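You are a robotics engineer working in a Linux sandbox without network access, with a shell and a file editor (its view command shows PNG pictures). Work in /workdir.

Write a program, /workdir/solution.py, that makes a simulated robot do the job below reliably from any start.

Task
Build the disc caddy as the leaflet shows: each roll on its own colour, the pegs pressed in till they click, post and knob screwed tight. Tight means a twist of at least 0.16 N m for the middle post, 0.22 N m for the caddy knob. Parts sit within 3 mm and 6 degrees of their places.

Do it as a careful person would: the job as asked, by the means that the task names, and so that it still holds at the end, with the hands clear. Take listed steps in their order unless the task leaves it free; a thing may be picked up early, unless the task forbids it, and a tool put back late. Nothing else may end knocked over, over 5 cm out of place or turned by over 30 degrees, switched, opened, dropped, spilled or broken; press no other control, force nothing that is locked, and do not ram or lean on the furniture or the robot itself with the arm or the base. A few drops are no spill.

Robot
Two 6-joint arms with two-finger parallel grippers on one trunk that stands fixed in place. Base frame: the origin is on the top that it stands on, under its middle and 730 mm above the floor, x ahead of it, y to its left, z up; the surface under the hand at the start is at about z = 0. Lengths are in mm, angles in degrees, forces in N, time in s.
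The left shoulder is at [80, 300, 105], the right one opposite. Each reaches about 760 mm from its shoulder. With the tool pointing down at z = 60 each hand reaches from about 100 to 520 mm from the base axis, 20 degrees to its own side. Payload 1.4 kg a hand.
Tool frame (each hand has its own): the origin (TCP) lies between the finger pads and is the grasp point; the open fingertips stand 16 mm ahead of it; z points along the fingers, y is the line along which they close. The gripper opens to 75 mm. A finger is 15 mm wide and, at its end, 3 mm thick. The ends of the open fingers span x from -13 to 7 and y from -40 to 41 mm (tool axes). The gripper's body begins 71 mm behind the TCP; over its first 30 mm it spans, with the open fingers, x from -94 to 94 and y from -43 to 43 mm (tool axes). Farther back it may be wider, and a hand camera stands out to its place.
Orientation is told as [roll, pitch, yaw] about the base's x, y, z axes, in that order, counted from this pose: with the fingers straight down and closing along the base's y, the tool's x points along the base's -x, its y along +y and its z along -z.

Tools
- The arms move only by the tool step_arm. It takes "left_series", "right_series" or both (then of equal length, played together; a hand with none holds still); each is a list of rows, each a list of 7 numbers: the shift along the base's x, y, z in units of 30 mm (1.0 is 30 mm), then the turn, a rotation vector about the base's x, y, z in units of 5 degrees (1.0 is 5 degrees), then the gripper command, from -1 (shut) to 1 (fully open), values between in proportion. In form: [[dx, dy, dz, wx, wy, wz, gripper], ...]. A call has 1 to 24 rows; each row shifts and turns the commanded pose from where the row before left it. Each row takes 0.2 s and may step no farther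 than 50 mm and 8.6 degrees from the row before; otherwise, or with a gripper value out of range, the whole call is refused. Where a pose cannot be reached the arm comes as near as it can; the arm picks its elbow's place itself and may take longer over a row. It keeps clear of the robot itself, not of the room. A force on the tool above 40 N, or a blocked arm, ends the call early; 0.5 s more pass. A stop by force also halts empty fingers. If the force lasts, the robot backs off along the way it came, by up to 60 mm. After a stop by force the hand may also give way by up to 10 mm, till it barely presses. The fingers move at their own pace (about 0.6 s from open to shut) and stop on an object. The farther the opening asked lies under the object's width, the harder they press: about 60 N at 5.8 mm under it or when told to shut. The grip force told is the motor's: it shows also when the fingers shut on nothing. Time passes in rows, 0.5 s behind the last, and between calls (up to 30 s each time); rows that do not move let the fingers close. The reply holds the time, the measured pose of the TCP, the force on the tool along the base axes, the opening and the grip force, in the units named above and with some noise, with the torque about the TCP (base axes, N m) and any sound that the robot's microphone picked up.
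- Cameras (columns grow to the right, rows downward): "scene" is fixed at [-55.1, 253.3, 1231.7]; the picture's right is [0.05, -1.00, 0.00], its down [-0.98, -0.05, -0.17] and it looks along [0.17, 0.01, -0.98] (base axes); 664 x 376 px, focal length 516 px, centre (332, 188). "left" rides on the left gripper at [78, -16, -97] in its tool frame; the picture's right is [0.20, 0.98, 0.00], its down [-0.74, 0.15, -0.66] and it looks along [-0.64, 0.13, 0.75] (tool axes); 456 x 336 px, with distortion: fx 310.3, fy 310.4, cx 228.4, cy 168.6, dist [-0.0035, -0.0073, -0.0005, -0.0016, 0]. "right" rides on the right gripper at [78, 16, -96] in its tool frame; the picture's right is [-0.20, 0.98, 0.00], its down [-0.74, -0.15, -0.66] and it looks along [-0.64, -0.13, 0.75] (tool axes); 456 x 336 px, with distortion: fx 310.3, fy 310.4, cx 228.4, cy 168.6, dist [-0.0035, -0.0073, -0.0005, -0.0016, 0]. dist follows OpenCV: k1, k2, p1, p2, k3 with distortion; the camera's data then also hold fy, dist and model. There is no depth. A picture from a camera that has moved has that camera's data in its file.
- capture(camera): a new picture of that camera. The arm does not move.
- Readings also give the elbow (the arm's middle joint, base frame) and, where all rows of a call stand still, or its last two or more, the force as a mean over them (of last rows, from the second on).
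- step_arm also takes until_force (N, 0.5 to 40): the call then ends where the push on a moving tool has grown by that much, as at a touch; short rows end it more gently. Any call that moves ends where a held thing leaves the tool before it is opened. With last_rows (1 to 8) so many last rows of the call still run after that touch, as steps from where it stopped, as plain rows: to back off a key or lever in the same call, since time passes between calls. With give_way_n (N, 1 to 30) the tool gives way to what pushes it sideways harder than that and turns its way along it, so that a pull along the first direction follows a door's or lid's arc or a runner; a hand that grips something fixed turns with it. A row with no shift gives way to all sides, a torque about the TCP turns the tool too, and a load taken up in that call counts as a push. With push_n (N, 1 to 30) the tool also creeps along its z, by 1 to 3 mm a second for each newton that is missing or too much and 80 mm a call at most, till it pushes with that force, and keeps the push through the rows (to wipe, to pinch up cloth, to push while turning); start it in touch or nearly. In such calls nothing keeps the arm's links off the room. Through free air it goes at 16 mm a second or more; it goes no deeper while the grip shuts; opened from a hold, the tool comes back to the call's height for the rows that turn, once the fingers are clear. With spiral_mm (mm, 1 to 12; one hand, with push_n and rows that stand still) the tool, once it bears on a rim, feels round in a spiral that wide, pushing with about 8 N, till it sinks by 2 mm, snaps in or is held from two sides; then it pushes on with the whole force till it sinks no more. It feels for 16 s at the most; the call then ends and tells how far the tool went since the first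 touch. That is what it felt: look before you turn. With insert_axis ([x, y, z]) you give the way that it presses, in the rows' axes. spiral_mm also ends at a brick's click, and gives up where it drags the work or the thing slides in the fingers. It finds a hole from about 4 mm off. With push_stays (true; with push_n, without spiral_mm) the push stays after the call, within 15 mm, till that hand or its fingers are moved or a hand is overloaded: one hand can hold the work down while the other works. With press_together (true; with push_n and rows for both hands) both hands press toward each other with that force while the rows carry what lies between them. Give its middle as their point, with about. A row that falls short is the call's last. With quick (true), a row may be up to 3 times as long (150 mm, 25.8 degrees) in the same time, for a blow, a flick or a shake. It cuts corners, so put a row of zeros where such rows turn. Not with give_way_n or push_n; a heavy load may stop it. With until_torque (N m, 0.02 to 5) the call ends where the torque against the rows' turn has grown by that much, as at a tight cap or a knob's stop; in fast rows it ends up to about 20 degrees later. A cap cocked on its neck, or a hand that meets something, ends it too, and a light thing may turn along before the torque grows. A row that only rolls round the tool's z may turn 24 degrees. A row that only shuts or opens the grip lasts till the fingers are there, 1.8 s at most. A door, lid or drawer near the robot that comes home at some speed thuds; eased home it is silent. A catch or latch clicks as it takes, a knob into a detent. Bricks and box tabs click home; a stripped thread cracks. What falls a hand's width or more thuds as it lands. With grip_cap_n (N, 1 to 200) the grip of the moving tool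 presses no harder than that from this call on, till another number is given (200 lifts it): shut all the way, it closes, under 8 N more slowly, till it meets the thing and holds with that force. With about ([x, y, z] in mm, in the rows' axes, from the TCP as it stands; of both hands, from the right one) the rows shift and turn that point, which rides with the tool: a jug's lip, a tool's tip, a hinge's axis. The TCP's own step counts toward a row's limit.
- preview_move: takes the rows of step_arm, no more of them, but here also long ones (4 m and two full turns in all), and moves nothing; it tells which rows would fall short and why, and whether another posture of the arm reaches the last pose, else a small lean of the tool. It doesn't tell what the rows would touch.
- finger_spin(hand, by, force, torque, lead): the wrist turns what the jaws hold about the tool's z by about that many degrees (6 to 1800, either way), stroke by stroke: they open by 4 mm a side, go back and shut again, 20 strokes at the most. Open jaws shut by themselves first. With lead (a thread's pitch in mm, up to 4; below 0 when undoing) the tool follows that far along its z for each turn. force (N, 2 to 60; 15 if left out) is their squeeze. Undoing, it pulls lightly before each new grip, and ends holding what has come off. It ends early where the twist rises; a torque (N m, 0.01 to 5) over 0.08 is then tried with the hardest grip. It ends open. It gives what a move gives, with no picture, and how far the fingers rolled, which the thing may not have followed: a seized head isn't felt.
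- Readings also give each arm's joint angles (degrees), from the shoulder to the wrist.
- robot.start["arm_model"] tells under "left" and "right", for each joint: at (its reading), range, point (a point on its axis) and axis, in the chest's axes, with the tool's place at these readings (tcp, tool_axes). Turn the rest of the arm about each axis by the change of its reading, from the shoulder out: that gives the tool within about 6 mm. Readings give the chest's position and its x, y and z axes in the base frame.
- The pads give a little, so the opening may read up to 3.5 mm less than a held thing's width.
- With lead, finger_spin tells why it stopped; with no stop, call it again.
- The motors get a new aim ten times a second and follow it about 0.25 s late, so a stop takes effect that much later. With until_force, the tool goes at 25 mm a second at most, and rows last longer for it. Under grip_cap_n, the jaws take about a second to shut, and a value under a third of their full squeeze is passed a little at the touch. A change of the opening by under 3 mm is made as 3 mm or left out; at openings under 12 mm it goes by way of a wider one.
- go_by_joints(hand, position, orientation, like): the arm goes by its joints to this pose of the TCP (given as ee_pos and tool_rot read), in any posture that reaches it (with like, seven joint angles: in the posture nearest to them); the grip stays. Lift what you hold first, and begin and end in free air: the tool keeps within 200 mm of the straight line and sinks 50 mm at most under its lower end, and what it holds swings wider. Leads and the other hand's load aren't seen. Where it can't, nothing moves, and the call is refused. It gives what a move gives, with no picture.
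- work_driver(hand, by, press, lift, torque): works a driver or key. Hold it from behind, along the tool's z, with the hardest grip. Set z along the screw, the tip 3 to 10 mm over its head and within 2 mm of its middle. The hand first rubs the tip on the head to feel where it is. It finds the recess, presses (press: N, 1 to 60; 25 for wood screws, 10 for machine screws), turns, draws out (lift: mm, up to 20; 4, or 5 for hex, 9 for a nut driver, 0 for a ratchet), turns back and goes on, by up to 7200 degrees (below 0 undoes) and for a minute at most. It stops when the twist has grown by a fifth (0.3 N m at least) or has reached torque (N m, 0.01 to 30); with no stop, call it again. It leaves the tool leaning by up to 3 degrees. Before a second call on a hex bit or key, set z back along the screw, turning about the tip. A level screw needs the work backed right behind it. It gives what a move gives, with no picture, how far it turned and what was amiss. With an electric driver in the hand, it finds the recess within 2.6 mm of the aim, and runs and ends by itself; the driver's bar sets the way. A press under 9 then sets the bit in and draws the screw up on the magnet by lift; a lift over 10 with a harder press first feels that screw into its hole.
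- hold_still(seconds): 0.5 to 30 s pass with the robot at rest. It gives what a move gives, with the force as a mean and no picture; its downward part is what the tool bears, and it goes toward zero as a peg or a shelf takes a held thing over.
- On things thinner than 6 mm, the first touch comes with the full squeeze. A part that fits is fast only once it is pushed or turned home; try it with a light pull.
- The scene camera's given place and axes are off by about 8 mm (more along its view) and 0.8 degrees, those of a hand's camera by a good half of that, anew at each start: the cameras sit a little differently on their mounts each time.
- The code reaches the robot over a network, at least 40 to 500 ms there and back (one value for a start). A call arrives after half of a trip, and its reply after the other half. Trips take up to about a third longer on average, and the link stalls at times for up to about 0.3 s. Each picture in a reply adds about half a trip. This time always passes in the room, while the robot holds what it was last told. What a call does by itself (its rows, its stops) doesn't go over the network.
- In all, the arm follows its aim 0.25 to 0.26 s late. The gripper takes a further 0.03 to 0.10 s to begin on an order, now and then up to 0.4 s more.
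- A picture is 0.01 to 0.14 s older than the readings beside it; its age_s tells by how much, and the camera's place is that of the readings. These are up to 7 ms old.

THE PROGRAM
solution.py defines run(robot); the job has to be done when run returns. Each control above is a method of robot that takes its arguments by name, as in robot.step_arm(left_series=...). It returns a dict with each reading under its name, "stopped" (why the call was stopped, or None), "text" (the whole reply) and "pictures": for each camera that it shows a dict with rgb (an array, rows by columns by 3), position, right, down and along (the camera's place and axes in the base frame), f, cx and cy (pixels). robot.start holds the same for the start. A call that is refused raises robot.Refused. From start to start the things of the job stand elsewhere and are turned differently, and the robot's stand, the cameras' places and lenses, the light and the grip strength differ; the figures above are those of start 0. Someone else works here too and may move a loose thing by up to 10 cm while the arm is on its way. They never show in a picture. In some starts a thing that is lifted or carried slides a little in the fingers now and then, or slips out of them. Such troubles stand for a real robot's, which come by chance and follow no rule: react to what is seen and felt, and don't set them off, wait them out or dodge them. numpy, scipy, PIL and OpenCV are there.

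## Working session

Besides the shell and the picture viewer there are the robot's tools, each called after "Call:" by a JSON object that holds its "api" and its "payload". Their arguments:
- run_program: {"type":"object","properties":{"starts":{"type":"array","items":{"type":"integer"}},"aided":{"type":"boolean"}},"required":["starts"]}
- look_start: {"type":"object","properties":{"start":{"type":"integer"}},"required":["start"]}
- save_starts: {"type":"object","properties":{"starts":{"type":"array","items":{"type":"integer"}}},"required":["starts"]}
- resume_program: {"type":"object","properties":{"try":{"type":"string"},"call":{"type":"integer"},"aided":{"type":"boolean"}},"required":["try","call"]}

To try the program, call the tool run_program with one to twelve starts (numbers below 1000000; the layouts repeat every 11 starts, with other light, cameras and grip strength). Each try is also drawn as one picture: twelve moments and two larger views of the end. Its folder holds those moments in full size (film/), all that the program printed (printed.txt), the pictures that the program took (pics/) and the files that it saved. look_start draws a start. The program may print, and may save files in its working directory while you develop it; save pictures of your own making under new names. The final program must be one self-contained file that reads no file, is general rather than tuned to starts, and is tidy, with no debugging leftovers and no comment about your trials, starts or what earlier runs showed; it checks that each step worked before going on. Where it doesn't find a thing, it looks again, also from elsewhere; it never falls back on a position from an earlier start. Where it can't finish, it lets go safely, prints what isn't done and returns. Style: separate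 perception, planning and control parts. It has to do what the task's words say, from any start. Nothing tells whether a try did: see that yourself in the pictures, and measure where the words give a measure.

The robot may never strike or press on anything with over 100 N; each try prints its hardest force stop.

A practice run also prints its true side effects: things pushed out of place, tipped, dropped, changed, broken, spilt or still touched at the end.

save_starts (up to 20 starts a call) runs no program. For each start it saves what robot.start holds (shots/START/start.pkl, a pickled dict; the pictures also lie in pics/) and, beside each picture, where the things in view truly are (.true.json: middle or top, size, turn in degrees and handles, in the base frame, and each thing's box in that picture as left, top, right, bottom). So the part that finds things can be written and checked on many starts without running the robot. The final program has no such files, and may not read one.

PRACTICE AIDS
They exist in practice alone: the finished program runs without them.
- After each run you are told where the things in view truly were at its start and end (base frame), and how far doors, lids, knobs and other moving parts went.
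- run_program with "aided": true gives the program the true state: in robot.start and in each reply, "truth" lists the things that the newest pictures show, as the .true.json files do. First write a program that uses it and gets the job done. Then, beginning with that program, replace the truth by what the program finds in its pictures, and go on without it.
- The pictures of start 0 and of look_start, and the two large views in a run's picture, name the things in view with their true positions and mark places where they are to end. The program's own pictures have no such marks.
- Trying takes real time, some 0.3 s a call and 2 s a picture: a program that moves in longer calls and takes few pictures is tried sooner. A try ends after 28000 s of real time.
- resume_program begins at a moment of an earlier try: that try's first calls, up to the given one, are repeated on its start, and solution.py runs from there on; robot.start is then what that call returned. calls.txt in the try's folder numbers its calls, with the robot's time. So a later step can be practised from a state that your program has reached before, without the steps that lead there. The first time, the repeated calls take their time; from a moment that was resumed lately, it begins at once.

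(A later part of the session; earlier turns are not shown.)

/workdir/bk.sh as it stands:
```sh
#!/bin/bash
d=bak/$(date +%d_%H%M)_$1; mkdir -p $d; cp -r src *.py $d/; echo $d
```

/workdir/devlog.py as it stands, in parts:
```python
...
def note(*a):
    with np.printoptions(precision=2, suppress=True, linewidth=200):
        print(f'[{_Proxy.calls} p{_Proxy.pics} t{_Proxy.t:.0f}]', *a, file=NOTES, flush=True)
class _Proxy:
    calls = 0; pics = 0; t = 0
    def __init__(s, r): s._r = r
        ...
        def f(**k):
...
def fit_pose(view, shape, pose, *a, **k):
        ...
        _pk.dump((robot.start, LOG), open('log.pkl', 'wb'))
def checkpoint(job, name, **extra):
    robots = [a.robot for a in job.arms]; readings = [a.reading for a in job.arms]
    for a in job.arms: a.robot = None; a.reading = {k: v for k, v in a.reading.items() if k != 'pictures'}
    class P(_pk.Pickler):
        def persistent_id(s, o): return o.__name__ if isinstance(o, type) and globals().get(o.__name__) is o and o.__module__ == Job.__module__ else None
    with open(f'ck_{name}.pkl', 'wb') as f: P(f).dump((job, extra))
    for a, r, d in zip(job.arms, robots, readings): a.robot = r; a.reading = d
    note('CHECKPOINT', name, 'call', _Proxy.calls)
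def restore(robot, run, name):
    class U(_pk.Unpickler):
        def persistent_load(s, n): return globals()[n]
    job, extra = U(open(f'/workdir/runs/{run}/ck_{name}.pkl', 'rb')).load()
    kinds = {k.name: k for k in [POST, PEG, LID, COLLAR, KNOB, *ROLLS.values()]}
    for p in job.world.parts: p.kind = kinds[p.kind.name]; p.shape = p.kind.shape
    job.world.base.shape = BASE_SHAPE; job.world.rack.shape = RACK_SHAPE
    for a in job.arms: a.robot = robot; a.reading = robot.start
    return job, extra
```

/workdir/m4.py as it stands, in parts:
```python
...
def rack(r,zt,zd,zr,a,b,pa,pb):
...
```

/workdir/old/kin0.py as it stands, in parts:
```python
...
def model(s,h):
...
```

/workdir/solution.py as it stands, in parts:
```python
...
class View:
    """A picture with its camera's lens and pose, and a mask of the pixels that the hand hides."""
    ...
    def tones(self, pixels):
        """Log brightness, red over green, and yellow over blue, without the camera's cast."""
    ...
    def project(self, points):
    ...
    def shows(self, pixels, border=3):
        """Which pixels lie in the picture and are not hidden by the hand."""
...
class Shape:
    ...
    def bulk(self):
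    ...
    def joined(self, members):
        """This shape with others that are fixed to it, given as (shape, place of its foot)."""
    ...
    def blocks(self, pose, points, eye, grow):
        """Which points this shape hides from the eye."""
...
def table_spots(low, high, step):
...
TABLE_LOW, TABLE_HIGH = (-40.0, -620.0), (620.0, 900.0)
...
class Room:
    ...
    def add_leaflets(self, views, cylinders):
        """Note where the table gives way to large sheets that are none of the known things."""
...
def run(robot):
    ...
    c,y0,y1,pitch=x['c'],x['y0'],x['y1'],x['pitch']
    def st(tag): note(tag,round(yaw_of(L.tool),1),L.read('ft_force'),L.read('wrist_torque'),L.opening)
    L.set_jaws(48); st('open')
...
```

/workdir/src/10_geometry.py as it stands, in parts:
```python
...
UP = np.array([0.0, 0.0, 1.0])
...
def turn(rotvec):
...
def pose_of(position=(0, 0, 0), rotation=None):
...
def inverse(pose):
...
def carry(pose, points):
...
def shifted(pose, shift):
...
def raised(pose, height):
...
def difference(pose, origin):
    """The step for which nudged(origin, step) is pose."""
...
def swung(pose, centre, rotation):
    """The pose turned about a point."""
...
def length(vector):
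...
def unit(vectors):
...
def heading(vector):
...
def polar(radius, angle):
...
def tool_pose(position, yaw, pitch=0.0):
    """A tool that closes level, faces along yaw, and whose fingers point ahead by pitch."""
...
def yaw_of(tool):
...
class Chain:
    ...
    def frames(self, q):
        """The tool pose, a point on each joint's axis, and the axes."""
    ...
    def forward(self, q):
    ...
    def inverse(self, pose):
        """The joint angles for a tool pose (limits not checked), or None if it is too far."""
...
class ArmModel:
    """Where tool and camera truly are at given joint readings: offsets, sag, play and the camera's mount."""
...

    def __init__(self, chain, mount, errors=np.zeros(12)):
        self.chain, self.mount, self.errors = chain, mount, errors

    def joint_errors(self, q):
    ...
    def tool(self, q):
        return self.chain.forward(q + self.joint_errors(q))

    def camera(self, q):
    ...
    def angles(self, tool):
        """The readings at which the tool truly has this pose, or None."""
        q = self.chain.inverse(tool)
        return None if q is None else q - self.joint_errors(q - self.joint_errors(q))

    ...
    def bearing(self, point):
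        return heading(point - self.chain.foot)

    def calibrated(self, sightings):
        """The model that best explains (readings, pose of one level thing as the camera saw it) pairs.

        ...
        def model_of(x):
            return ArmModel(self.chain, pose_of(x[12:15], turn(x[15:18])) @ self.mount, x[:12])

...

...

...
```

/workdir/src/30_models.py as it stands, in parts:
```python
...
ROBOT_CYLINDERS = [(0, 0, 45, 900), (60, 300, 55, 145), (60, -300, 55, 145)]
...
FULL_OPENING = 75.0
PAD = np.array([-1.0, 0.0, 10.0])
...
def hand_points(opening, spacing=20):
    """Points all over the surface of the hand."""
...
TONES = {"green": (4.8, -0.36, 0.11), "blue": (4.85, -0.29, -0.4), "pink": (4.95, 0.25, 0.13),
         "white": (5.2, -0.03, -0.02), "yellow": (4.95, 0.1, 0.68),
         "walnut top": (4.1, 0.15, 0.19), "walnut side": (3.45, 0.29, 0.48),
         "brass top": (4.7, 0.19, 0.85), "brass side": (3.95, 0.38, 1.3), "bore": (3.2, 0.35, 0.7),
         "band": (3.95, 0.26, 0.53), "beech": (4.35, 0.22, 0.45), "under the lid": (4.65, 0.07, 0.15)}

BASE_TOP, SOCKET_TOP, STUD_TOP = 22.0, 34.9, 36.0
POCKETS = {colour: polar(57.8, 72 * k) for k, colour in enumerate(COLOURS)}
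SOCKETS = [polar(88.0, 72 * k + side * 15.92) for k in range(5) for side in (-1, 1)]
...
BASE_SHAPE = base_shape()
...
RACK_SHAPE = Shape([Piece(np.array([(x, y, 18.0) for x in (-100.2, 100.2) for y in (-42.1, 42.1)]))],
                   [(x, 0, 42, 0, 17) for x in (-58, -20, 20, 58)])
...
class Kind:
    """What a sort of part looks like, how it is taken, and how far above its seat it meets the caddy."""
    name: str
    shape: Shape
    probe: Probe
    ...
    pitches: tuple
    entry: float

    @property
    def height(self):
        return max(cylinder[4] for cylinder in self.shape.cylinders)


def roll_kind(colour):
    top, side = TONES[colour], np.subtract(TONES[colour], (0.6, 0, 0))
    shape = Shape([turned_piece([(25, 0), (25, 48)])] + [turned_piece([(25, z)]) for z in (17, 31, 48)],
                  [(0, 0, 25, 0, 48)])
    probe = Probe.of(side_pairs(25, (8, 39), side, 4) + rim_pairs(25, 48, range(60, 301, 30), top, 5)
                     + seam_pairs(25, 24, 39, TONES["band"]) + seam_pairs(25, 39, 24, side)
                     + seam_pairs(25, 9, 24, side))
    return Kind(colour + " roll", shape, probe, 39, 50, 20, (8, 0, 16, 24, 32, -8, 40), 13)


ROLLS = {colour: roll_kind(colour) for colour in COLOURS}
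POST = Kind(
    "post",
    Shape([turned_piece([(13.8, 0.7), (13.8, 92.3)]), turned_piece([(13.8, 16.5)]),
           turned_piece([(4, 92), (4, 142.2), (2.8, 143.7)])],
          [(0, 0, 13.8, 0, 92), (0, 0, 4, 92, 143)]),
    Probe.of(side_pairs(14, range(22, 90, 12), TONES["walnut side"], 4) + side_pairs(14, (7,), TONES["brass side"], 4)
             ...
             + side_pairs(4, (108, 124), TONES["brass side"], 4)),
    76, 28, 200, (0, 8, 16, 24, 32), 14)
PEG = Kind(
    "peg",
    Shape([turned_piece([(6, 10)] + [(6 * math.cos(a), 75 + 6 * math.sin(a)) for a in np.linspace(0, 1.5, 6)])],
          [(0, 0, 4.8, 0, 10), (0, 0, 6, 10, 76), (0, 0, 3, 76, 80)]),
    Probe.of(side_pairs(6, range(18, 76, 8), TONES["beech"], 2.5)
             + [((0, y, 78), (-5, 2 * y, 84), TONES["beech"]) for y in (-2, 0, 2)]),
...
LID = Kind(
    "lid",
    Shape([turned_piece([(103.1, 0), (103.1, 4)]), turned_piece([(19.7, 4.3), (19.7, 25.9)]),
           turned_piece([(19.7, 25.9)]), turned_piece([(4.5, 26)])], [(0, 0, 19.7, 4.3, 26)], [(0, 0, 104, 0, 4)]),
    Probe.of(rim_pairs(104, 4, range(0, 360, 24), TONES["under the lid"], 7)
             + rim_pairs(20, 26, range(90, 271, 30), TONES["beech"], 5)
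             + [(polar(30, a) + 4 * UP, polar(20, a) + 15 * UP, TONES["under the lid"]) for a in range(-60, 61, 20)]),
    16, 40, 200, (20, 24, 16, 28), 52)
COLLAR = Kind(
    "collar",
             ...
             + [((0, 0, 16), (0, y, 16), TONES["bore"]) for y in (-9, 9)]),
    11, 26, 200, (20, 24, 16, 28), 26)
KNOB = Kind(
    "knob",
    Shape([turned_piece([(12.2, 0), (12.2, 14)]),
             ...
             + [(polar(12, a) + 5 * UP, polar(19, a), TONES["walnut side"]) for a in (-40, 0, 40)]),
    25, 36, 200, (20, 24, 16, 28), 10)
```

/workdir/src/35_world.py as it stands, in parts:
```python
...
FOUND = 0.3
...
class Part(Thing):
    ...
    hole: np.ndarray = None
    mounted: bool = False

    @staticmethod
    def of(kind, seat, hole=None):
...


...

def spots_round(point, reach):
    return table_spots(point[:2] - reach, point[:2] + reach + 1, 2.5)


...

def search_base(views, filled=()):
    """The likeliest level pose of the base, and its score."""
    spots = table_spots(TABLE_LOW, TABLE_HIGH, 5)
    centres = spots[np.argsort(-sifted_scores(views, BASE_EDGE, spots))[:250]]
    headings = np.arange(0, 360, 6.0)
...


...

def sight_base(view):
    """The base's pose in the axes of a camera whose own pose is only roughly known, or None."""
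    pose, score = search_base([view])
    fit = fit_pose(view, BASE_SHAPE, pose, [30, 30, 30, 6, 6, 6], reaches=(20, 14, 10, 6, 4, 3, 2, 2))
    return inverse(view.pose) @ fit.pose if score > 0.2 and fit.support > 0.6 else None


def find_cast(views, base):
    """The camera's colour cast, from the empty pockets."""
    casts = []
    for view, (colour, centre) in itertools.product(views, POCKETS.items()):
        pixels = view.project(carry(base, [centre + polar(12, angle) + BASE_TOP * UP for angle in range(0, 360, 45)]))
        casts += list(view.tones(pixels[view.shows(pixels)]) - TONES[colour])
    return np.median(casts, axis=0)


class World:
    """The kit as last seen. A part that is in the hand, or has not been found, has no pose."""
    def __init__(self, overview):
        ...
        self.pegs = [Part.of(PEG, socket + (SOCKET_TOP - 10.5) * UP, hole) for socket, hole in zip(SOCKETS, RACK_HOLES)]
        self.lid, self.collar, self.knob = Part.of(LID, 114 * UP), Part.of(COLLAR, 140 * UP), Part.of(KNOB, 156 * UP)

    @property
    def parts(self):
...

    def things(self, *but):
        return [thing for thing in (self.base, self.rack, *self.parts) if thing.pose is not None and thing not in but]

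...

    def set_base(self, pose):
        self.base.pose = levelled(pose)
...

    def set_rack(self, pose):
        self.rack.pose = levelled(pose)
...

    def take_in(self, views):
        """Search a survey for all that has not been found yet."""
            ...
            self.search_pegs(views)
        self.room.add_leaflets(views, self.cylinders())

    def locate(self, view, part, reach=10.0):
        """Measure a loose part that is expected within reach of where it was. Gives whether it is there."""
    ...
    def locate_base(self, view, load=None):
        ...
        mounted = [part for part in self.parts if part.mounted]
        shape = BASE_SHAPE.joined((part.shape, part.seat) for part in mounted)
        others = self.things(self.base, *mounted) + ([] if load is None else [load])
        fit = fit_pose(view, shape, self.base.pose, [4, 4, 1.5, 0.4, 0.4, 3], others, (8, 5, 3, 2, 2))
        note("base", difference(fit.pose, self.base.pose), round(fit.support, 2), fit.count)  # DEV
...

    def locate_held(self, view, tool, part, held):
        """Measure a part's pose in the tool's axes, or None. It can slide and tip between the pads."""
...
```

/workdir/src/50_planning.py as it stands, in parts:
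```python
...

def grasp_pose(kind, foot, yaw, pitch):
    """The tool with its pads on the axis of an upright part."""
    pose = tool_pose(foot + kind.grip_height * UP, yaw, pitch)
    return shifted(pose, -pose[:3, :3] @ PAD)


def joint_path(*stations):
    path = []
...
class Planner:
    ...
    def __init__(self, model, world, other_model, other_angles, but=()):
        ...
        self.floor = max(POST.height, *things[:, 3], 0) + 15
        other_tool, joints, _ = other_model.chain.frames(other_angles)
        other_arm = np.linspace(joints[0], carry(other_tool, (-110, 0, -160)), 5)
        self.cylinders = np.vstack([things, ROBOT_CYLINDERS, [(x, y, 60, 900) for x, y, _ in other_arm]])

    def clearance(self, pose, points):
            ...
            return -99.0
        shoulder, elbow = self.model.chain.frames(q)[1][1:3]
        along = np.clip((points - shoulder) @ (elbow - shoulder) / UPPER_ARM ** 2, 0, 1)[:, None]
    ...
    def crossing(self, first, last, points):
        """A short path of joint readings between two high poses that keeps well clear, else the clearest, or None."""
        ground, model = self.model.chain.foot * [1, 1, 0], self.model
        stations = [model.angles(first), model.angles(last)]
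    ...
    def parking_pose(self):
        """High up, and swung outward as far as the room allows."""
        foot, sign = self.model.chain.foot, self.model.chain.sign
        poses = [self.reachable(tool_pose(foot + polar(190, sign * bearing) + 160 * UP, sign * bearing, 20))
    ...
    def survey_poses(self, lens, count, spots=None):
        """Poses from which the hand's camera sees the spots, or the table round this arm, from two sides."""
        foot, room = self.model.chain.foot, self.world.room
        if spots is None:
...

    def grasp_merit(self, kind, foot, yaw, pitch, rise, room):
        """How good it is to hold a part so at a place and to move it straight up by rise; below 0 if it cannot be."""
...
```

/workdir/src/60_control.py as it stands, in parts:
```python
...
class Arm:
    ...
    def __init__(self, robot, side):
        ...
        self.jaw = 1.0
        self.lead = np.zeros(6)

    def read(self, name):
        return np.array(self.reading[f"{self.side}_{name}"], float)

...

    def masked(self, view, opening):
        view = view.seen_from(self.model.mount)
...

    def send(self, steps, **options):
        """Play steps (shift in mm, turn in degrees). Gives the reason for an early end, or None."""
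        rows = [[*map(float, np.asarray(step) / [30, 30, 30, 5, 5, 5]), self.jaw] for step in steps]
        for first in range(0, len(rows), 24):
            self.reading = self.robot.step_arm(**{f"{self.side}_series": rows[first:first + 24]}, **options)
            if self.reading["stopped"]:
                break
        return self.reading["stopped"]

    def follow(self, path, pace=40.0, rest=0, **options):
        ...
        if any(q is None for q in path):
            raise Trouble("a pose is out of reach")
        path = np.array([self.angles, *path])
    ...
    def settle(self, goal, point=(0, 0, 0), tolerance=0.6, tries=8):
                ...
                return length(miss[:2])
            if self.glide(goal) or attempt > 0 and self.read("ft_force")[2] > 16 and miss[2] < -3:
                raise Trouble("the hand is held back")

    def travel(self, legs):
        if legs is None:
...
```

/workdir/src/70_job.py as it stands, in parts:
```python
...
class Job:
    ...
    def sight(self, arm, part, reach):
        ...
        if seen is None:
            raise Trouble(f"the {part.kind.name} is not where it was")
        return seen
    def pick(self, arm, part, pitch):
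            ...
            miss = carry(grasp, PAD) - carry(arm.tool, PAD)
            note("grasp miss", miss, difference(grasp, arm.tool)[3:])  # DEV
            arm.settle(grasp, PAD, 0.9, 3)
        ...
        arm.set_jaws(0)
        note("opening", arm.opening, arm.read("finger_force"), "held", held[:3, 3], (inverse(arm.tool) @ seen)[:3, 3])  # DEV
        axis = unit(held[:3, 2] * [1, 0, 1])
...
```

```bash
cd /workdir && ./bk.sh before_job >/dev/null; python - <<'EOF'
def edit(p,*pairs):
    s=open(p).read()
    for a,b in pairs:
        assert s.count(a)==1,(p,a,s.count(a))
        s=s.replace(a,b)
    open(p,'w').write(s)
edit('src/10_geometry.py',
('''    def __init__(self, chain, mount, errors=np.zeros(12)):
        self.chain, self.mount, self.errors = chain, mount, errors
''','''    def __init__(self, chain, mount, errors=np.zeros(12), stand=np.eye(4)):
        self.chain, self.mount, self.errors, self.stand = chain, mount, errors, stand
        self.foot = carry(stand, chain.foot)
'''),
('''        return self.chain.forward(q + self.joint_errors(q))
''','''        return self.stand @ self.chain.forward(q + self.joint_errors(q))

    def joints(self, q):
        return carry(self.stand, self.chain.frames(q + self.errors[:6])[1])
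'''),
('''        q = self.chain.inverse(tool)
''','''        q = self.chain.inverse(inverse(self.stand) @ tool)
'''),
('''        return heading(point - self.chain.foot)
''','''        return heading(point - self.foot)

    def shifted_to(self, seen, known):
        """This model in the frame of another arm, by one thing's pose as each of them has it."""
        return ArmModel(self.chain, self.mount, self.errors, known @ inverse(seen) @ self.stand)
'''),
('''            return ArmModel(self.chain, pose_of(x[12:15], turn(x[15:18])) @ self.mount, x[:12])''','''            return ArmModel(self.chain, pose_of(x[12:15], turn(x[15:18])) @ self.mount, x[:12], self.stand)'''))
edit('src/30_models.py',
('''    """What a sort of part looks like, how it is taken, and how far above its seat it meets the caddy."""''',
'''    """What a sort of part looks like, how it is taken, and how far above its seat it meets the caddy.

    A part with a thread also has the height at which that catches, and the twist that makes it tight."""'''),
('''    entry: float
''','''    entry: float
    catch: float = 0.0
    tight: float = 0.0
'''),
('76, 28, 200, (0, 8, 16, 24, 32), 14)','76, 28, 200, (0, 8, 16, 24, 32), 14, 6, 0.16)'),
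('25, 36, 200, (20, 24, 16, 28), 10)','25, 36, 200, (20, 24, 16, 28, 34), 12, 8, 0.22)'),
('11, 26, 200, (20, 24, 16, 28), 26)','11, 25, 200, (20, 24, 16, 28, 34), 26)'),
('16, 40, 200, (20, 24, 16, 28), 52)','16, 40, 200, (20, 24, 16, 28, 34), 52)'),
('BASE_TOP, SOCKET_TOP, STUD_TOP = 22.0, 34.9, 36.0','BASE_TOP, SOCKET_TOP, STUD_TOP = 22.0, 34.9, 36.0\nTHREAD_LEAD = 1.25'))
edit('src/50_planning.py',
('''def grasp_pose(kind, foot, yaw, pitch):
    """The tool with its pads on the axis of an upright part."""
    pose = tool_pose(foot + kind.grip_height * UP, yaw, pitch)
    return shifted(pose, -pose[:3, :3] @ PAD)
''','''def grip_of(kind, pitch):
    """The pose in the tool's axes of an upright part that has the pads on its axis."""
    pose = tool_pose(kind.grip_height * UP, 0, pitch)
    return inverse(shifted(pose, -pose[:3, :3] @ PAD))


def holding(held, foot, yaw):
    """The tool, facing along yaw, that has a part with the pose held in its axes standing at the pose foot."""
    tool = foot @ inverse(held)
    return swung(tool, foot[:3, 3], turn(foot[:3, 2] * (yaw - yaw_of(tool))))
'''),
('''        other_tool, joints, _ = other_model.chain.frames(other_angles)
        other_arm = np.linspace(joints[0], carry(other_tool, (-110, 0, -160)), 5)
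''','''        other_arm = np.linspace(other_model.foot, carry(other_model.tool(other_angles), (-110, 0, -160)), 5)
'''),
('self.model.chain.frames(q)[1][1:3]','self.model.joints(q)[1:3]'),
('ground, model = self.model.chain.foot * [1, 1, 0], self.model','ground, model = self.model.foot * [1, 1, 0], self.model'),
('foot, sign = self.model.chain.foot, self.model.chain.sign','foot, sign = self.model.foot, self.model.chain.sign'),
('foot, room = self.model.chain.foot, self.world.room','foot, room = self.model.foot, self.world.room'))
s=open('src/50_planning.py').read()
s=s[:s.index('    def grasp_merit')]+'''    def grasp_merit(self, kind, held, foot, yaw, rise, room):
        """How good it is to hold a part so at a place and to move it straight up by rise; below 0 if it cannot be."""
        pose = holding(held, pose_of(foot), yaw)
        margin = min(self.model.margin(raised(pose, height)) for height in (0, rise)) - 2.5
        if margin < 0:
            return -1.0
        clearance = self.clearance(pose, hand_points(kind.grip_width + room, 5)) - 2
        if clearance < 0:
            return -1.0
        eye, middle = carry(pose, self.model.mount[:3, 3]), foot + np.outer([0.05, 0.3, 0.6], kind.height * UP)
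        hidden = np.any([thing.shape.blocks(thing.pose, middle, eye, 3) for thing in self.world.things(*self.but)], axis=0)
        twist = abs(yaw - self.model.bearing(foot))
        return 20 + min(clearance, 12) + min(margin, 6) - 4 * np.mean(hidden) - twist / 30

    def best_yaw(self, kind, held, foot, rise, room):
        """The merit and the yaw of the best way to hold a part at a place."""
        yaws = self.model.bearing(foot) + np.arange(-130, 131, 5.0)
        return max((self.grasp_merit(kind, held, foot, yaw, rise, room), yaw) for yaw in yaws)

    def taking(self, kind, held, foot):
        return self.best_yaw(kind, held, foot, 15, ROOM_TO_TAKE)

    def giving(self, kind, held, foot):
        return self.best_yaw(kind, held, foot, kind.entry + 5 if foot[2] > 1 else 15, ROOM_TO_LET_GO)

    def widest_stroke(self, kind, held, foot):
        """The first and the last yaw of the widest clockwise turn that the hand can give a part."""
        yaws = self.model.bearing(foot) + np.arange(105, -106, -7.5)
        runs = [list(run) for free, run in itertools.groupby(
            yaws, lambda yaw: self.grasp_merit(kind, held, foot, yaw, 2, ROOM_TO_TAKE) > 0) if free]
        return max(((run[0], run[-1]) for run in runs), key=lambda ends: ends[0] - ends[1], default=(0, 0))

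    def best_strokes(self, kind, foot):
        """The grip with which a part is best screwed down, and the first and the last yaw of its strokes."""
        options = [(pitch, *self.widest_stroke(kind, grip_of(kind, pitch), foot)) for pitch in kind.pitches]
        pitch, first, last = max(options, key=lambda option: (option[1] - option[2]) * (1 - option[0] / 60))
        return grip_of(kind, pitch), first, last

    def best_grip(self, kind, start, goal):
        """The grip with which a part is best taken from start to goal, or None."""
        grips = [grip_of(kind, pitch) for pitch in kind.pitches]
        merits = [min(self.taking(kind, grip, start)[0], self.giving(kind, grip, goal)[0]) for grip in grips]
        note("grip merits", kind.name, np.array(merits))  # DEV
        ranks = [merit - 1.5 * k if merit > 0 else -99 for k, merit in enumerate(merits)]
        return grips[int(np.argmax(ranks))] if max(merits) > 0 else None

    def free_spots(self, part):
        """Places among the kit's own things with room to set a part down, those nearest to this arm's best reach first."""
        spots = self.world.kit_area(20.0)
        things = np.vstack([self.world.cylinders(part), ROBOT_CYLINDERS])
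        room = (np.linalg.norm(spots[:, None] - things[:, :2], axis=2) - things[:, 2]).min(1) - part.shape.bulk[:, 2].max()
        cost = abs(np.linalg.norm(spots - self.model.foot[:2], axis=1) - 330) - 4 * np.minimum(room, 40)
        return [np.r_[spots[k], 0] for k in np.argsort(cost) if room[k] > 15]


'''
open('src/50_planning.py','w').write(s)

edit('src/60_control.py',
('''        self.lead = np.zeros(6)

''','''        self.lead = np.zeros(6)
        self.command = self.read_pose

'''),
('''    def masked(self''','''    @property
    def strain(self):
        """How far the commanded pose lies beyond the measured one."""
        return difference(self.command, self.read_pose)

    def masked(self'''),
('''        rows = [[*map(float, np.asarray(step) / [30, 30, 30, 5, 5, 5]), self.jaw] for step in steps]
        for first in range(0, len(rows), 24):
            self.reading = self.robot.step_arm(**{f"{self.side}_series": rows[first:first + 24]}, **options)
            if self.reading["stopped"]:
                break
''','''        for first in range(0, len(steps), 24):
            batch = np.array(steps[first:first + 24], float)
            rows = [[*row, self.jaw] for row in (batch / [30, 30, 30, 5, 5, 5]).tolist()]
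            self.reading = self.robot.step_arm(**{f"{self.side}_series": rows}, **options)
            self.command = self.read_pose if self.reading["stopped"] else functools.reduce(nudged, batch, self.command)
            if self.reading["stopped"]:
                break
'''),
('''    def travel(self, legs):''','''    def ease(self, slack):
        """Take back a push: go back to the strain that the arm had in free air."""
        step = slack - self.strain
        count = int(max(length(step[:3]) / 10, length(step[3:]) / 4)) + 1
        self.send([step / count] * count)

    def travel(self, legs):'''))
edit('src/35_world.py',
('''    mounted: bool = False
''','''    mounted: bool = False
    last_seen: np.ndarray = None
'''),
('''        self.lid, self.collar, self.knob = Part.of(LID, 114 * UP), Part.of(COLLAR, 140 * UP), Part.of(KNOB, 156 * UP)
''','''        self.lid, self.collar, self.knob = Part.of(LID, 114 * UP), Part.of(COLLAR, 140 * UP), Part.of(KNOB, 156 * UP)
        self.footprints = []
'''),
('''    def set_base(self, pose):''','''    def kit_area(self, step):
        """Spots of the table that lie between places where things of the kit have stood."""
        hull = cv2.convexHull(np.array(self.footprints, np.float32))
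        spots = table_spots(TABLE_LOW, TABLE_HIGH, step)
        return spots[[cv2.pointPolygonTest(hull, spot.tolist(), False) >= 0 for spot in spots]]

    def set_base(self, pose):'''),
('''        self.room.add_leaflets(views, self.cylinders())
''','''        self.room.add_leaflets(views, self.cylinders())
        self.footprints += [thing.position[:2] for thing in self.things()]
'''))
s=open('src/35_world.py').read()
s=s[:s.index('    def locate_held')]+'''    def locate_seated(self, view, part, gap):
        """Measure a part that is about gap above its seat. Gives its pose and its offset from the seat, or None."""
        expected = self.base.pose @ pose_of(part.seat + gap * UP)
        part.pose = None
        base = self.locate_base(view, Thing(part.shape, expected))
        if base is None:
            part.pose = expected
            return None
        seat = base @ pose_of(part.seat)
        fit = max((fit_pose(view, part.shape, raised(seat, gap), [0.8, 0.8, 5, 1, 1, 0.01], self.things(),
                            start=raised(seat, gap + rise)) for rise in (-3, 0, 3, 6)), key=lambda fit: fit.count)
        offset = difference(inverse(seat) @ fit.pose, np.eye(4))
        note("seated", part.kind.name, offset, round(fit.support, 2), fit.count)  # DEV
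        part.pose = self.base.pose @ pose_of(part.seat + offset[:3])
        return (fit.pose, offset) if fit.support > 0.55 else None

    def locate_held(self, view, tool, part, held):
        """Measure a part's pose in the tool's axes, or None. It can slide and tip between the pads."""
        pose, pads = tool @ held, tool @ pose_of(PAD)
        fit = fit_pose(view, part.shape, pose, [1.0, 0.3, 2.0, 0.3, 0.5, 0.1], self.things(), (8, 5, 3, 2, 2), pads)
        starts = [raised(swung(pose, pads[:3, 3], turn(tip * tool[:3, 1])), -slide)
                  for slide in (0, 4, 8, 13) for tip in (0, -8, 8)]
        slid = max((fit_pose(view, part.shape, pose, [4, 0.3, 8, 0.3, 5, 0.1], self.things(), (8, 5, 3, 2, 2), pads, start)
                    for start in starts), key=lambda fit: fit.count * fit.support)
        note("held", part.kind.name, *(x for f in (fit, slid) for x in (difference(inverse(tool) @ f.pose, held), round(f.support, 2), f.count)))  # DEV
        if slid.support > fit.support + 0.08 and slid.count > fit.count:
            fit = slid
        return inverse(tool) @ fit.pose if fit.support > 0.45 else None


'''
open('src/35_world.py','w').write(s)
EOF
cat > src/70_skills.py <<'EOF'
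# ======================================================================================
# Control: what one arm can do
# ======================================================================================

GUARD = 22.0
NEIGHBOURHOOD = 135.0
TURNING_SQUEEZE, SNUG, WRIST_FRICTION = 15.0, 0.15, 0.12


class Worker:
    """An arm with its camera and what it holds: the part, and that part's pose in the tool's axes."""

    def __init__(self, arm, other, world):
        self.arm, self.other, self.world = arm, other, world
        self.part = self.held = self.slack = None
        self.seat, self.yaw = np.eye(4), 0.0

    def planner(self, *but):
        return Planner(self.arm.model, self.world, self.other.model, self.other.angles, but)

    # ---- Moving and looking about

    @property
    def load(self):
        return NO_LOAD if self.part is None else load_points(self.part.shape, self.held)

    def go(self, goal):
        if goal is None:
            raise Trouble("a pose is out of reach")
        self.arm.travel(self.planner().route(self.arm.tool, goal, self.load))

    def sink_to(self, goal, **options):
        """Go down the vertical through a pose."""
        stopped = self.arm.follow(self.planner().upright_path(goal, self.arm.tool[2, 3], goal[2, 3]), 20, 1, **options)
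        if stopped:
            raise Trouble(f"stopped on the way down: {stopped}")

    def park(self):
        self.go(self.planner().parking_pose())

    def views_from(self, poses):
        views = []
        for pose in poses:
            self.go(pose)
            views.append(self.arm.look())
        return views

    def scan(self, count, spots=None):
        """Pictures of some spots, or of all the table round this arm."""
        if self.part is None:
            self.arm.set_jaws(0)
        return self.views_from(self.planner().survey_poses(self.arm.lens, count, spots))

    def calibrate(self, centre):
        """Learn the arm's errors and its camera's cast by looking at the base from all round. Gives the views."""
        arm, world = self.arm, self.world
        arm.set_jaws(FULL_OPENING)
        views = self.views_from(self.planner().calibration_poses(centre, 8))
        sightings = [(view.angles, world.sight_base(view)) for view in views]
        sightings = [sighting for sighting in sightings if sighting[1] is not None]
        if len(sightings) < 4:
            raise Trouble("the base cannot be seen well enough")
        arm.model, base, misfits = arm.model.calibrated(sightings)
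        note("calibrated", arm.side, len(sightings), arm.model.errors, base[:3, 3], misfits)  # DEV
        if world.base.pose is None:
            world.set_base(base)
        else:
            arm.model = arm.model.shifted_to(base, world.base.pose)
        arm.revise(views)
        arm.cast, arm.calibrated = world.find_cast(views), True
        return arm.revise(views)

    # ---- Taking and letting go

    def sight(self, part, reach):
        """A loose part's pose as the camera has it now."""
        view = self.arm.look()
        seen = self.world.locate(view, part, reach)
        if seen is None:
            self.world.lose(part)
            raise Trouble(f"the {part.kind.name} is not where it was")
        return seen

    def pick(self, part, grip):
        """Grip a part where it stands, and lift it a little."""
        arm, kind, planner = self.arm, part.kind, self.planner(part)
        _, yaw = planner.taking(kind, grip, part.position)
        arm.set_jaws(kind.grip_width + ROOM_TO_TAKE, grip_cap_n=kind.squeeze)
        self.go(planner.viewing_pose(arm.lens, part.position, kind.height, yaw))
        if part.hole is None:
            foot = self.sight(part, 16)[:3, 3]
        elif self.world.locate_rack(arm.look()):
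            foot = part.position
        else:
            self.world.lose(part)
            raise Trouble("the rack is not where it was")
        self.go(planner.reachable(raised(holding(grip, pose_of(foot), yaw), kind.height - kind.grip_height + 18)))
        self.sink_to(holding(grip, pose_of(self.sight(part, 8)[:3, 3]), yaw), until_force=GUARD)
        for _ in range(3):
            seen = self.sight(part, 5)
            grasp = holding(grip, pose_of(seen[:3, 3]), yaw)
            miss = length(carry(grasp, PAD) - carry(arm.tool, PAD))
            note("grasp miss", miss, difference(grasp, arm.tool)[3:])  # DEV
            arm.settle(grasp, PAD, 0.9, 3)
            if miss < 3:
                break
        held = inverse(arm.tool) @ seen
        arm.set_jaws(0)
        note("opening", arm.opening, arm.read("finger_force"), "held", held[:3, 3])  # DEV
        if abs(arm.opening - kind.grip_width + 1) > 4:
            raise Trouble(f"the fingers did not get the {kind.name}")
        self.part, self.held = part, squared(held)
        self.world.take_up(part)
        if arm.glide(raised(arm.tool, 15), 12):
            raise Trouble(f"the {kind.name} did not come up")

    def release(self):
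        """Open the fingers on a part that stands at its seat."""
        part, self.part = self.part, None
        part.pose = self.seat @ pose_of(max(self.gap, 0) * UP)
        self.relax()
        self.arm.set_jaws(part.kind.grip_width + ROOM_TO_LET_GO)

    def relax(self):
        if self.slack is not None:
            self.arm.ease(self.slack)
        self.slack = None

    def back_off(self):
        """After trouble: stop pushing, give up a part that is no longer in the fingers, and rise."""
        arm = self.arm
        self.relax()
        if self.part is not None:
            arm.set_jaws(0)
            if arm.opening < 0.6 * self.part.kind.grip_width:
                self.part.last_seen, self.part = carry(arm.tool, self.held[:3, 3]), None
        elif arm.jaw == -1 and arm.opening > 5:
            arm.set_jaws(arm.opening + 12)
        self.go(self.planner().gate(arm.tool, np.vstack([hand_points(FULL_OPENING), self.load])))

    # ---- Bringing a part to its seat

    @property
    def gap(self):
        """How far the foot of the held part is above the seat."""
        return (inverse(self.seat) @ self.arm.tool @ self.held)[2, 3]

    def over_seat(self, gap):
        return holding(self.held, self.seat @ pose_of(gap * UP), self.yaw)

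    def check_load(self, view):
        held = self.world.locate_held(view, self.arm.tool, self.part, self.held)
        if held is None:
            raise Trouble(f"the {self.part.kind.name} is not seen in the fingers")
        self.held = held

    def align(self, needed=True):
        """Measure the held part and the base in one picture."""
        view = self.arm.look()
        self.check_load(view)
        base = self.world.locate_base(view, Thing(self.part.shape, self.arm.tool @ self.held))
        if base is not None:
            self.seat = base @ pose_of(self.part.seat)
        elif needed:
            self.world.base_in_doubt = True
            raise Trouble("the base is not where it was")

    def bring(self, yaw=None):
        """Carry the held part to just above where it meets the caddy."""
        kind, planner = self.part.kind, self.planner()
        self.seat = self.world.base.pose @ pose_of(self.part.seat)
        merit, self.yaw = planner.giving(kind, self.held, self.seat[:3, 3]) if yaw is None else (1, yaw)
        note("bring", kind.name, round(merit), "twist", round(self.yaw - self.arm.model.bearing(self.seat[:3, 3])))  # DEV
        if merit < 0:
            raise Trouble(f"the {kind.name} cannot be brought to its place in this grip")
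        self.go(planner.reachable(self.over_seat(kind.entry + 45)))
        self.align()
        self.sink_to(self.over_seat(kind.entry + 6))
        for _ in range(3):
            self.align()
            goal, foot = self.over_seat(kind.entry + 3), self.held[:3, 3]
            miss = length((carry(goal, foot) - carry(self.arm.tool, foot))[:2])
            self.arm.settle(goal, foot)
            note("aligned", round(miss, 1), (inverse(self.seat) @ self.arm.tool @ self.held)[:3, 3])  # DEV
            if miss < 4:
                break

    def lower(self, gaps):
        """Go down through heights above the seat. Gives whether nothing held the part up."""
        self.slack = self.arm.strain
        for gap in gaps:
            stopped = self.arm.glide(self.over_seat(gap), 8, rest=1)
            note("down", gap, (inverse(self.seat) @ self.arm.tool @ self.held)[:3, 3], self.arm.read("ft_force"))  # DEV
            if stopped:
                raise Trouble(f"stopped on the way down: {stopped}")
            if self.gap > max(gap, 0) + 5.5:
                return False
        return True

    def put_down(self, spot):
        """Stand the held part on the table."""
        part, planner = self.part, self.planner()
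        self.seat = pose_of(spot)
        _, self.yaw = planner.giving(part.kind, self.held, spot)
        self.go(planner.reachable(self.over_seat(50)))
        self.check_load(self.arm.look())
        self.sink_to(self.over_seat(12))
        self.arm.settle(self.over_seat(10), self.held[:3, 3], 1.5, 3)
        self.lower([3, -6])
        self.release()
        part.pose = standing(spot)
        self.sight(part, 8)

    def confirm(self, part, gap, below, above):
        """Look whether a part that has been let go stands where it should. Gives its pose and its gap."""
        found = self.world.locate_seated(self.arm.look(), part, gap)
        if found is None or length(found[1][:2]) > 2.5 or length(found[1][3:5]) > 4 or not below < found[1][2] < above:
            raise Trouble(f"the {part.kind.name} does not sit right")
        return found[0], found[1][2]

    def set_in(self):
        """Put the held part into its pocket or over the rod."""
        part, entry = self.part, self.part.kind.entry
        self.bring()
        if not self.lower([entry - 6, *np.arange(entry - 16, 5, -12), 2, -2.5]) or self.gap > 3:
            raise Trouble(f"the {part.kind.name} does not go down")
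        self.release()
        self.confirm(part, 0, -5, 3.5)
        self.world.set_mounted(part)

    def press_in(self):
        """Press the held peg into its socket till it clicks."""
        arm, part = self.arm, self.part
        self.bring()
        arm.send([np.zeros(6)] * 6, push_n=30, spiral_mm=3, insert_axis=[0, 0, -1])
        note("pressed", (inverse(self.seat) @ arm.tool @ self.held)[:3, 3], arm.reading.get("heard"))  # DEV
        if not arm.clicked and self.gap < 6:
            self.slack = arm.strain
            arm.send([np.r_[-2.5 * UP, 0, 0, 0]] * 24, until_force=36)
        if not arm.clicked:
            raise Trouble("the peg did not click")
        self.release()
        self.world.set_mounted(part)

    # ---- Screwing

    def turn_to(self, yaw, centre, pace=40.0, **options):
        """Turn the hand about the vertical through centre. Gives the reason for an early end, or None."""
        arm = self.arm
        twist = (yaw_of(arm.tool) - arm.model.bearing(centre) + 180) % 360 - 180
        return arm.follow(turning_path(arm.model, arm.tool, centre, yaw - arm.model.bearing(centre) - twist), pace, **options)

    def start_thread(self):
        """Set the held part on its thread and give it a first turn."""
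        part, kind = self.part, self.part.kind
        foot = carry(self.world.base.pose, part.seat + (kind.entry + 4) * UP)
        first, last = self.planner().widest_stroke(kind, self.held, foot)
        note("first stroke", first, last)  # DEV
        if first - last < 40:
            raise Trouble(f"the {kind.name} cannot be turned in this grip")
        self.bring(min(first - 5, (first + last) / 2 + 60))
        self.lower([kind.entry - 5, kind.catch - 5])
        if self.gap > kind.catch + 4:
            raise Trouble(f"the {kind.name} does not find its thread")
        self.turn_to(max(last, self.yaw - 120), self.seat[:3, 3], 15, until_torque=SNUG)
        note("started", (inverse(self.seat) @ self.arm.tool @ self.held)[:3, 3], self.arm.read("ft_force"))  # DEV
        self.release()
        self.confirm(part, kind.catch, -3, kind.catch + 5)
        part.threaded = True

    def screw_tight(self, part):
        """Turn a part that has caught its thread down to its seat, stroke by stroke, and tighten it."""
        arm, kind = self.arm, part.kind
        grip, first, last = self.planner(part).best_strokes(kind, part.position)
        opening, gap = kind.grip_width + ROOM_TO_TAKE, part.position[2] - part.seat[2]
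        note("strokes", first, last, grip[:3, 2])  # DEV
        arm.set_jaws(opening)
        self.go(self.planner().reachable(raised(holding(grip, pose_of(part.position), first), 25)))
        foot, gap = self.confirm(part, gap, -3, kind.catch + 5)
        self.sink_to(holding(grip, pose_of(foot[:3, 3]), first), until_force=GUARD)
        snug = False
        for stroke in range(int((kind.catch + 4) / THREAD_LEAD * 360 / (first - last)) + 4):
            if snug or stroke % 3 == 0:
                foot, gap = self.confirm(part, gap, -4, kind.catch + 5)
            centre = foot[:3, 3]
            arm.settle(holding(grip, pose_of(centre), first), PAD, 1.0, 3)
            arm.set_jaws(0, grip_cap_n=200 if snug else TURNING_SQUEEZE)
            if snug:
                stopped = self.turn_to(max(last, first - 75), centre, 4, until_torque=kind.tight + 0.14)
                tight = stopped or arm.read("wrist_torque")[2] > kind.tight + WRIST_FRICTION + 0.05
            else:
                stopped, tight = self.turn_to(last, centre, until_torque=SNUG), False
            note("stroke", stroke, snug, bool(stopped), round(yaw_of(arm.tool) - first), arm.read("wrist_torque"), arm.read("ft_force"), arm.opening)  # DEV
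            arm.set_jaws(opening)
            if tight and gap < 4:
                return self.world.set_mounted(part)
            snug = bool(stopped)
            self.turn_to(first, centre)
        raise Trouble(f"the {kind.name} does not get tight")


EOF
rm src/70_job.py
cat > src/80_job.py <<'EOF'
# ======================================================================================
# The job
# ======================================================================================

ATTEMPTS = 6


class Job:
    """The leaflet's steps. The arm nearer to the base builds; the other hands it what it cannot reach."""

    def __init__(self, robot):
        self.robot = robot
        self.world = World(View(robot.start["pictures"]["scene"]))
        left, right = Arm(robot, "left"), Arm(robot, "right")
        self.builder, self.helper = Worker(left, right, self.world), Worker(right, left, self.world)

    def build(self):
        self.persist(self.survey)
        for part in self.world.steps:
            if not part.mounted:
                note("=====", part.kind.name)  # DEV
                self.persist(self.mount, part)
                checkpoint(self, str(self.world.steps.index(part)))  # DEV

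    def persist(self, step, *arguments):
        """Do a step; after trouble, back off and try again."""
        for attempt in range(ATTEMPTS):
            try:
                for worker in (self.helper, self.builder) if attempt else ():
                    worker.back_off()
                return step(*arguments)
            except (Trouble, self.robot.Refused) as trouble:
                print(f"Trouble: {trouble}")
                note("TROUBLE", trouble)  # DEV
        raise Trouble("too much trouble with one step")

    def survey(self):
        """Find the base, calibrate the nearer arm on it, and find the parts."""
        for _ in range(2):
            self.helper.park()
            views = self.builder.scan(10)
            base, score = max((search_base([view]) for view in views), key=lambda found: found[1])
            note("base", base[:3, 3], score)  # DEV
            reach = [length(base[:3, 3] - worker.arm.model.foot) for worker in (self.builder, self.helper)]
            if score > FOUND and reach[0] < reach[1] + 30:
                close_views = self.builder.calibrate(base[:3, 3])
                return self.world.take_in(self.builder.arm.revise(views) + close_views[::3])
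            self.builder, self.helper = self.helper, self.builder
        raise Trouble("the base is not found")

    def call_helper(self):
        self.builder.park()
        if not self.helper.arm.calibrated:
            self.helper.calibrate(self.world.base.position)

    def find(self, part):
        """Look for a part round where it was last seen, then all over the table with each arm."""
        world = self.world
        if part.last_seen is not None:
            spots = spots_round(part.last_seen, NEIGHBOURHOOD, 30)
            if world.search_again(self.builder.scan(3, spots), part, part.last_seen):
                return
            if world.search_again(self.builder.scan(10), part):
                return
        self.call_helper()
        views = self.helper.scan(8)
        world.take_in(views)
        self.helper.park()
        if part.pose is None:
            part.last_seen = world.base.position
            raise Trouble(f"the {part.kind.name} is not found")

    def find_base(self):
        views = self.builder.scan(3, spots_round(self.world.base.position, NEIGHBOURHOOD, 30))
        if not self.world.search_base_again(views):
            raise Trouble("the base is not found")

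    def relay(self, part, seat):
        """Stand a part where the builder can take it to its seat."""
        kind, builder = part.kind, self.builder.planner(part)
        spots = (spot for spot in builder.free_spots(part) if builder.best_grip(kind, spot, seat) is not None)
        spots = list(itertools.islice(spots, 8))
        for worker in (self.builder, self.helper):
            if worker is self.helper:
                self.call_helper()
            for spot in spots:
                grip = worker.planner(part).best_grip(kind, part.position, spot)
                if grip is not None:
                    worker.pick(part, grip)
                    worker.put_down(spot)
                    return worker.park() if worker is self.helper else None
        raise Trouble(f"the {kind.name} is out of reach")

    def set_aside(self, worker):
        """Stand the part in a hand on the table."""
        planner, part = worker.planner(), worker.part
        spots = (spot for spot in self.builder.planner().free_spots(part)
                 if planner.giving(part.kind, worker.held, spot)[0] > 0)
        spot = next(spots, None)
        if spot is None:
            raise Trouble(f"there is no room to put the {part.kind.name} down")
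        worker.put_down(spot)

    def fetch(self, part):
        """Get a part into the builder's hand."""
        seat = carry(self.world.base.pose, part.seat)
        if part.pose is None:
            self.find(part)
        grip = self.builder.planner(part).best_grip(part.kind, part.position, seat)
        if grip is None:
            self.relay(part, seat)
            grip = self.builder.planner(part).best_grip(part.kind, part.position, seat)
        if grip is None:
            raise Trouble(f"the {part.kind.name} cannot be taken")
        self.builder.pick(part, grip)

    def mount(self, part):
        builder = self.builder
        if self.helper.part is not None:
            self.set_aside(self.helper)
            self.helper.park()
        if self.world.base_in_doubt:
            self.find_base()
        if builder.part is None and not part.threaded:
            self.fetch(part)
        if part.kind is PEG:
            builder.press_in()
        elif not part.kind.tight:
            builder.set_in()
        else:
            if not part.threaded:
                builder.start_thread()
            builder.screw_tight(part)

    def clear_hands(self):
        """Let go of what is held, and take the hands away."""
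        for worker in (self.builder, self.helper):
            for step in (worker.back_off, lambda: worker.part and self.set_aside(worker), worker.park):
                try:
                    step()
                except (Trouble, self.robot.Refused) as trouble:
                    print(f"Trouble: {trouble}")


def run(robot):
    job = Job(robot)
    job = resumed(robot, job)  # DEV
    try:
        job.build()
    except Trouble as trouble:
        print(f"Giving up: {trouble}")
    job.clear_hands()
    left = [part.kind.name for part in job.world.steps if not part.mounted]
    print("Not done: " + ", ".join(left) if left else "The caddy is built.")
EOF
python - <<'EOF'
def edit(p,*pairs):
    s=open(p).read()
    for a,b in pairs:
        assert s.count(a)==1,(p,a,s.count(a))
        s=s.replace(a,b)
    open(p,'w').write(s)
edit('/workdir/src/60_control.py',
('''    @property
    def strain(self):''','''    @property
    def clicked(self):
        return any(sound in str(self.reading.get("heard")) for sound in ("snap", "click"))

    @property
    def strain(self):'''),
('''    def send(self''','''    def revise(self, views):
        """Bring earlier views up to date with the model."""
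        for view in views:
            view.pose, view.cast = self.model.camera(view.angles), self.cast
        return views

    def send(self'''))
edit('/workdir/src/50_planning.py',
('''def joint_path(''','''def squared(held):
    """A part's pose in the tool's axes once the pads have centred it."""
    axis = unit(held[:3, 2] * [1, 0, 1])
    return pose_of(held[:3, 3] * [1, 0, 1], np.c_[np.cross([0, 1, 0], axis), [0, 1, 0], axis])


def joint_path('''))
edit('/workdir/src/35_world.py',
('''    mounted: bool = False
''','''    threaded: bool = False
    mounted: bool = False
'''),
('''def spots_round(point, reach):
    return table_spots(point[:2] - reach, point[:2] + reach + 1, 2.5)
''','''def spots_round(point, reach, step=2.5):
    return table_spots(point[:2] - reach, point[:2] + reach + 1, step)
'''),
('''def search_base(views, filled=()):
    """The likeliest level pose of the base, and its score."""
    spots = table_spots(TABLE_LOW, TABLE_HIGH, 5)
''','''def search_base(views, filled=(), spots=None):
    """The likeliest level pose of the base, and its score."""
    spots = table_spots(TABLE_LOW, TABLE_HIGH, 5) if spots is None else spots
'''),
('''def sight_base(view):
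    """The base's pose in the axes of a camera whose own pose is only roughly known, or None."""
    pose, score = search_base([view])
    fit = fit_pose(view, BASE_SHAPE, pose, [30, 30, 30, 6, 6, 6], reaches=(20, 14, 10, 6, 4, 3, 2, 2))
    return inverse(view.pose) @ fit.pose if score > 0.2 and fit.support > 0.6 else None


def find_cast(views, base):
    """The camera's colour cast, from the empty pockets."""
    casts = []
    for view, (colour, centre) in itertools.product(views, POCKETS.items()):
        pixels = view.project(carry(base, [centre + polar(12, angle) + BASE_TOP * UP for angle in range(0, 360, 45)]))
        casts += list(view.tones(pixels[view.shows(pixels)]) - TONES[colour])
    return np.median(casts, axis=0)


''',''),
('''        self.footprints = []
''','''        self.footprints, self.base_in_doubt = [], False
'''),
('''    def things(self, *but):''','''    @property
    def steps(self):
        """The parts in the leaflet's order."""
        return [self.post, *self.rolls.values(), *self.pegs, self.lid, self.collar, self.knob]

    @property
    def filled(self):
        return [colour for colour, roll in self.rolls.items() if roll.mounted]

    @property
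    def caddy_shape(self):
        return BASE_SHAPE.joined((part.shape, part.seat) for part in self.parts if part.mounted)

    def things(self, *but):'''),
('''    def set_rack(self, pose):''','''    def set_mounted(self, part):
        part.mounted, part.pose = True, self.base.pose @ pose_of(part.seat)

    def take_up(self, part):
        part.pose = part.hole = None

    def lose(self, part):
        """Forget where a part is, and with a peg in the rack also the rack and its other pegs."""
        lost = [part] if part.hole is None else [peg for peg in self.pegs if peg.hole is not None]
        for thing in lost:
            thing.last_seen, thing.pose = (part if part.hole is None else self.rack).position, None
        if part.hole is not None:
            self.rack.pose = None

    def set_rack(self, pose):'''),
('''    def take_in(self, views):''','''    def search_again(self, views, part, near=None):
        if part.hole is not None:
            return self.search_pegs(views)
        return self.search(views, part, None if near is None else spots_round(near, 160))

    def search_base_again(self, views):
        """Search for the base round where it was. Gives whether it was found."""
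        pose, _ = search_base(views, self.filled, spots_round(self.base.position, 130, 5))
        fits = [fit_pose(view, self.caddy_shape, pose, [10, 10, 1.5, 0.4, 0.4, 5], reaches=(14, 10, 6, 4, 3, 2, 2),
                         start=start) for view in views for start in (pose, self.base.pose)]
        fit = max(fits, key=lambda fit: fit.count * fit.support)
        note("base again", difference(fit.pose, self.base.pose), fit.support, fit.count)  # DEV
        if fit.support > 0.5:
            self.set_base(fit.pose)
            self.base_in_doubt = False
        return fit.support > 0.5

    def sight_base(self, view):
        """The base's pose in the axes of a camera whose own pose is only roughly known, or None."""
        pose, score = search_base([view], self.filled)
        fit = fit_pose(view, self.caddy_shape, pose, [30, 30, 30, 6, 6, 6], reaches=(20, 14, 10, 6, 4, 3, 2, 2))
        return inverse(view.pose) @ fit.pose if score > 0.2 and fit.support > 0.6 else None

    def find_cast(self, views):
        """A camera's colour cast, from the pockets or the rolls in them."""
        casts = []
        for view, (colour, roll) in itertools.product(views, self.rolls.items()):
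            top = roll.seat + roll.mounted * roll.kind.height * UP
            pixels = view.project(carry(self.base.pose, [top + polar(12, angle) for angle in range(0, 360, 45)]))
            casts += list(view.tones(pixels[view.shows(pixels)]) + view.cast - TONES[colour])
        return np.median(casts, axis=0)

    def take_in(self, views):'''),
('''        shape = BASE_SHAPE.joined((part.shape, part.seat) for part in mounted)
        others = self.things(self.base, *mounted) + ([] if load is None else [load])
        fit = fit_pose(view, shape, self.base.pose,''','''        others = self.things(self.base, *mounted) + ([] if load is None else [load])
        fit = fit_pose(view, self.caddy_shape, self.base.pose,'''))
EOF
python - <<'EOF'
s=open('/workdir/devlog.py').read()
s=s[:s.index('def checkpoint')]+'''def checkpoint(job, name, **extra):
    arms = [job.builder.arm, job.helper.arm]; robot = job.robot; readings = [a.reading for a in arms]; job.robot = None
    for a in arms: a.robot = None; a.reading = {k: v for k, v in a.reading.items() if k != 'pictures'}
    class P(_pk.Pickler):
        def persistent_id(s, o): return o.__name__ if isinstance(o, type) and globals().get(o.__name__) is o and o.__module__ == Job.__module__ else None
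    with open(f'ck_{name}.pkl', 'wb') as f: P(f).dump((job, extra))
    job.robot = robot
    for a, d in zip(arms, readings): a.robot = robot; a.reading = d
    note('CHECKPOINT', name, 'call', _Proxy.calls + _Proxy.base)
def restore(robot, run, name):
    class U(_pk.Unpickler):
        def persistent_load(s, n): return globals()[n]
    job, extra = U(open(f'/workdir/runs/{run}/ck_{name}.pkl', 'rb')).load()
    kinds = {k.name: k for k in [POST, PEG, LID, COLLAR, KNOB, *ROLLS.values()]}
    for p in job.world.parts: p.kind = kinds[p.kind.name]; p.shape = p.kind.shape
    job.world.base.shape = BASE_SHAPE; job.world.rack.shape = RACK_SHAPE; job.robot = robot
    for a in (job.builder.arm, job.helper.arm): a.robot = robot; a.reading = robot.start
    return job, extra
_Job = Job.__init__
def _job_init(s, robot):
    if not RESUME: _Job(s, robot)
Job.__init__ = _job_init
def resumed(robot, job):
    if not RESUME: return job
    _Proxy.base = RESUME[2]
    job = restore(robot, *RESUME[:2])[0]
    if job.world.base.pose is not None: Job.survey = lambda s: None
    return job
'''
s=s.replace("calls = 0; pics = 0; t = 0","calls = 0; pics = 0; t = 0; base = 0").replace("f'[{_Proxy.calls} p","f'[{_Proxy.calls + _Proxy.base} p")
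open('/workdir/devlog.py','w').write(s)
open('/workdir/mk.sh','w').write('''#!/bin/bash
# usage: mk.sh [RUN CK CALL] [extra.py] -> solution.py with the development log
cd /workdir; cat src/*.py $4 devlog.py > solution.py
if [ -n "$1" ]; then echo "RESUME = ('$1', '$2', $3)" >> solution.py; else echo "RESUME = None" >> solution.py; fi
python -m py_compile solution.py
''')
EOF
./mk.sh; python -m pyflakes solution.py 2>/dev/null | head
```

```text
(no output)
```

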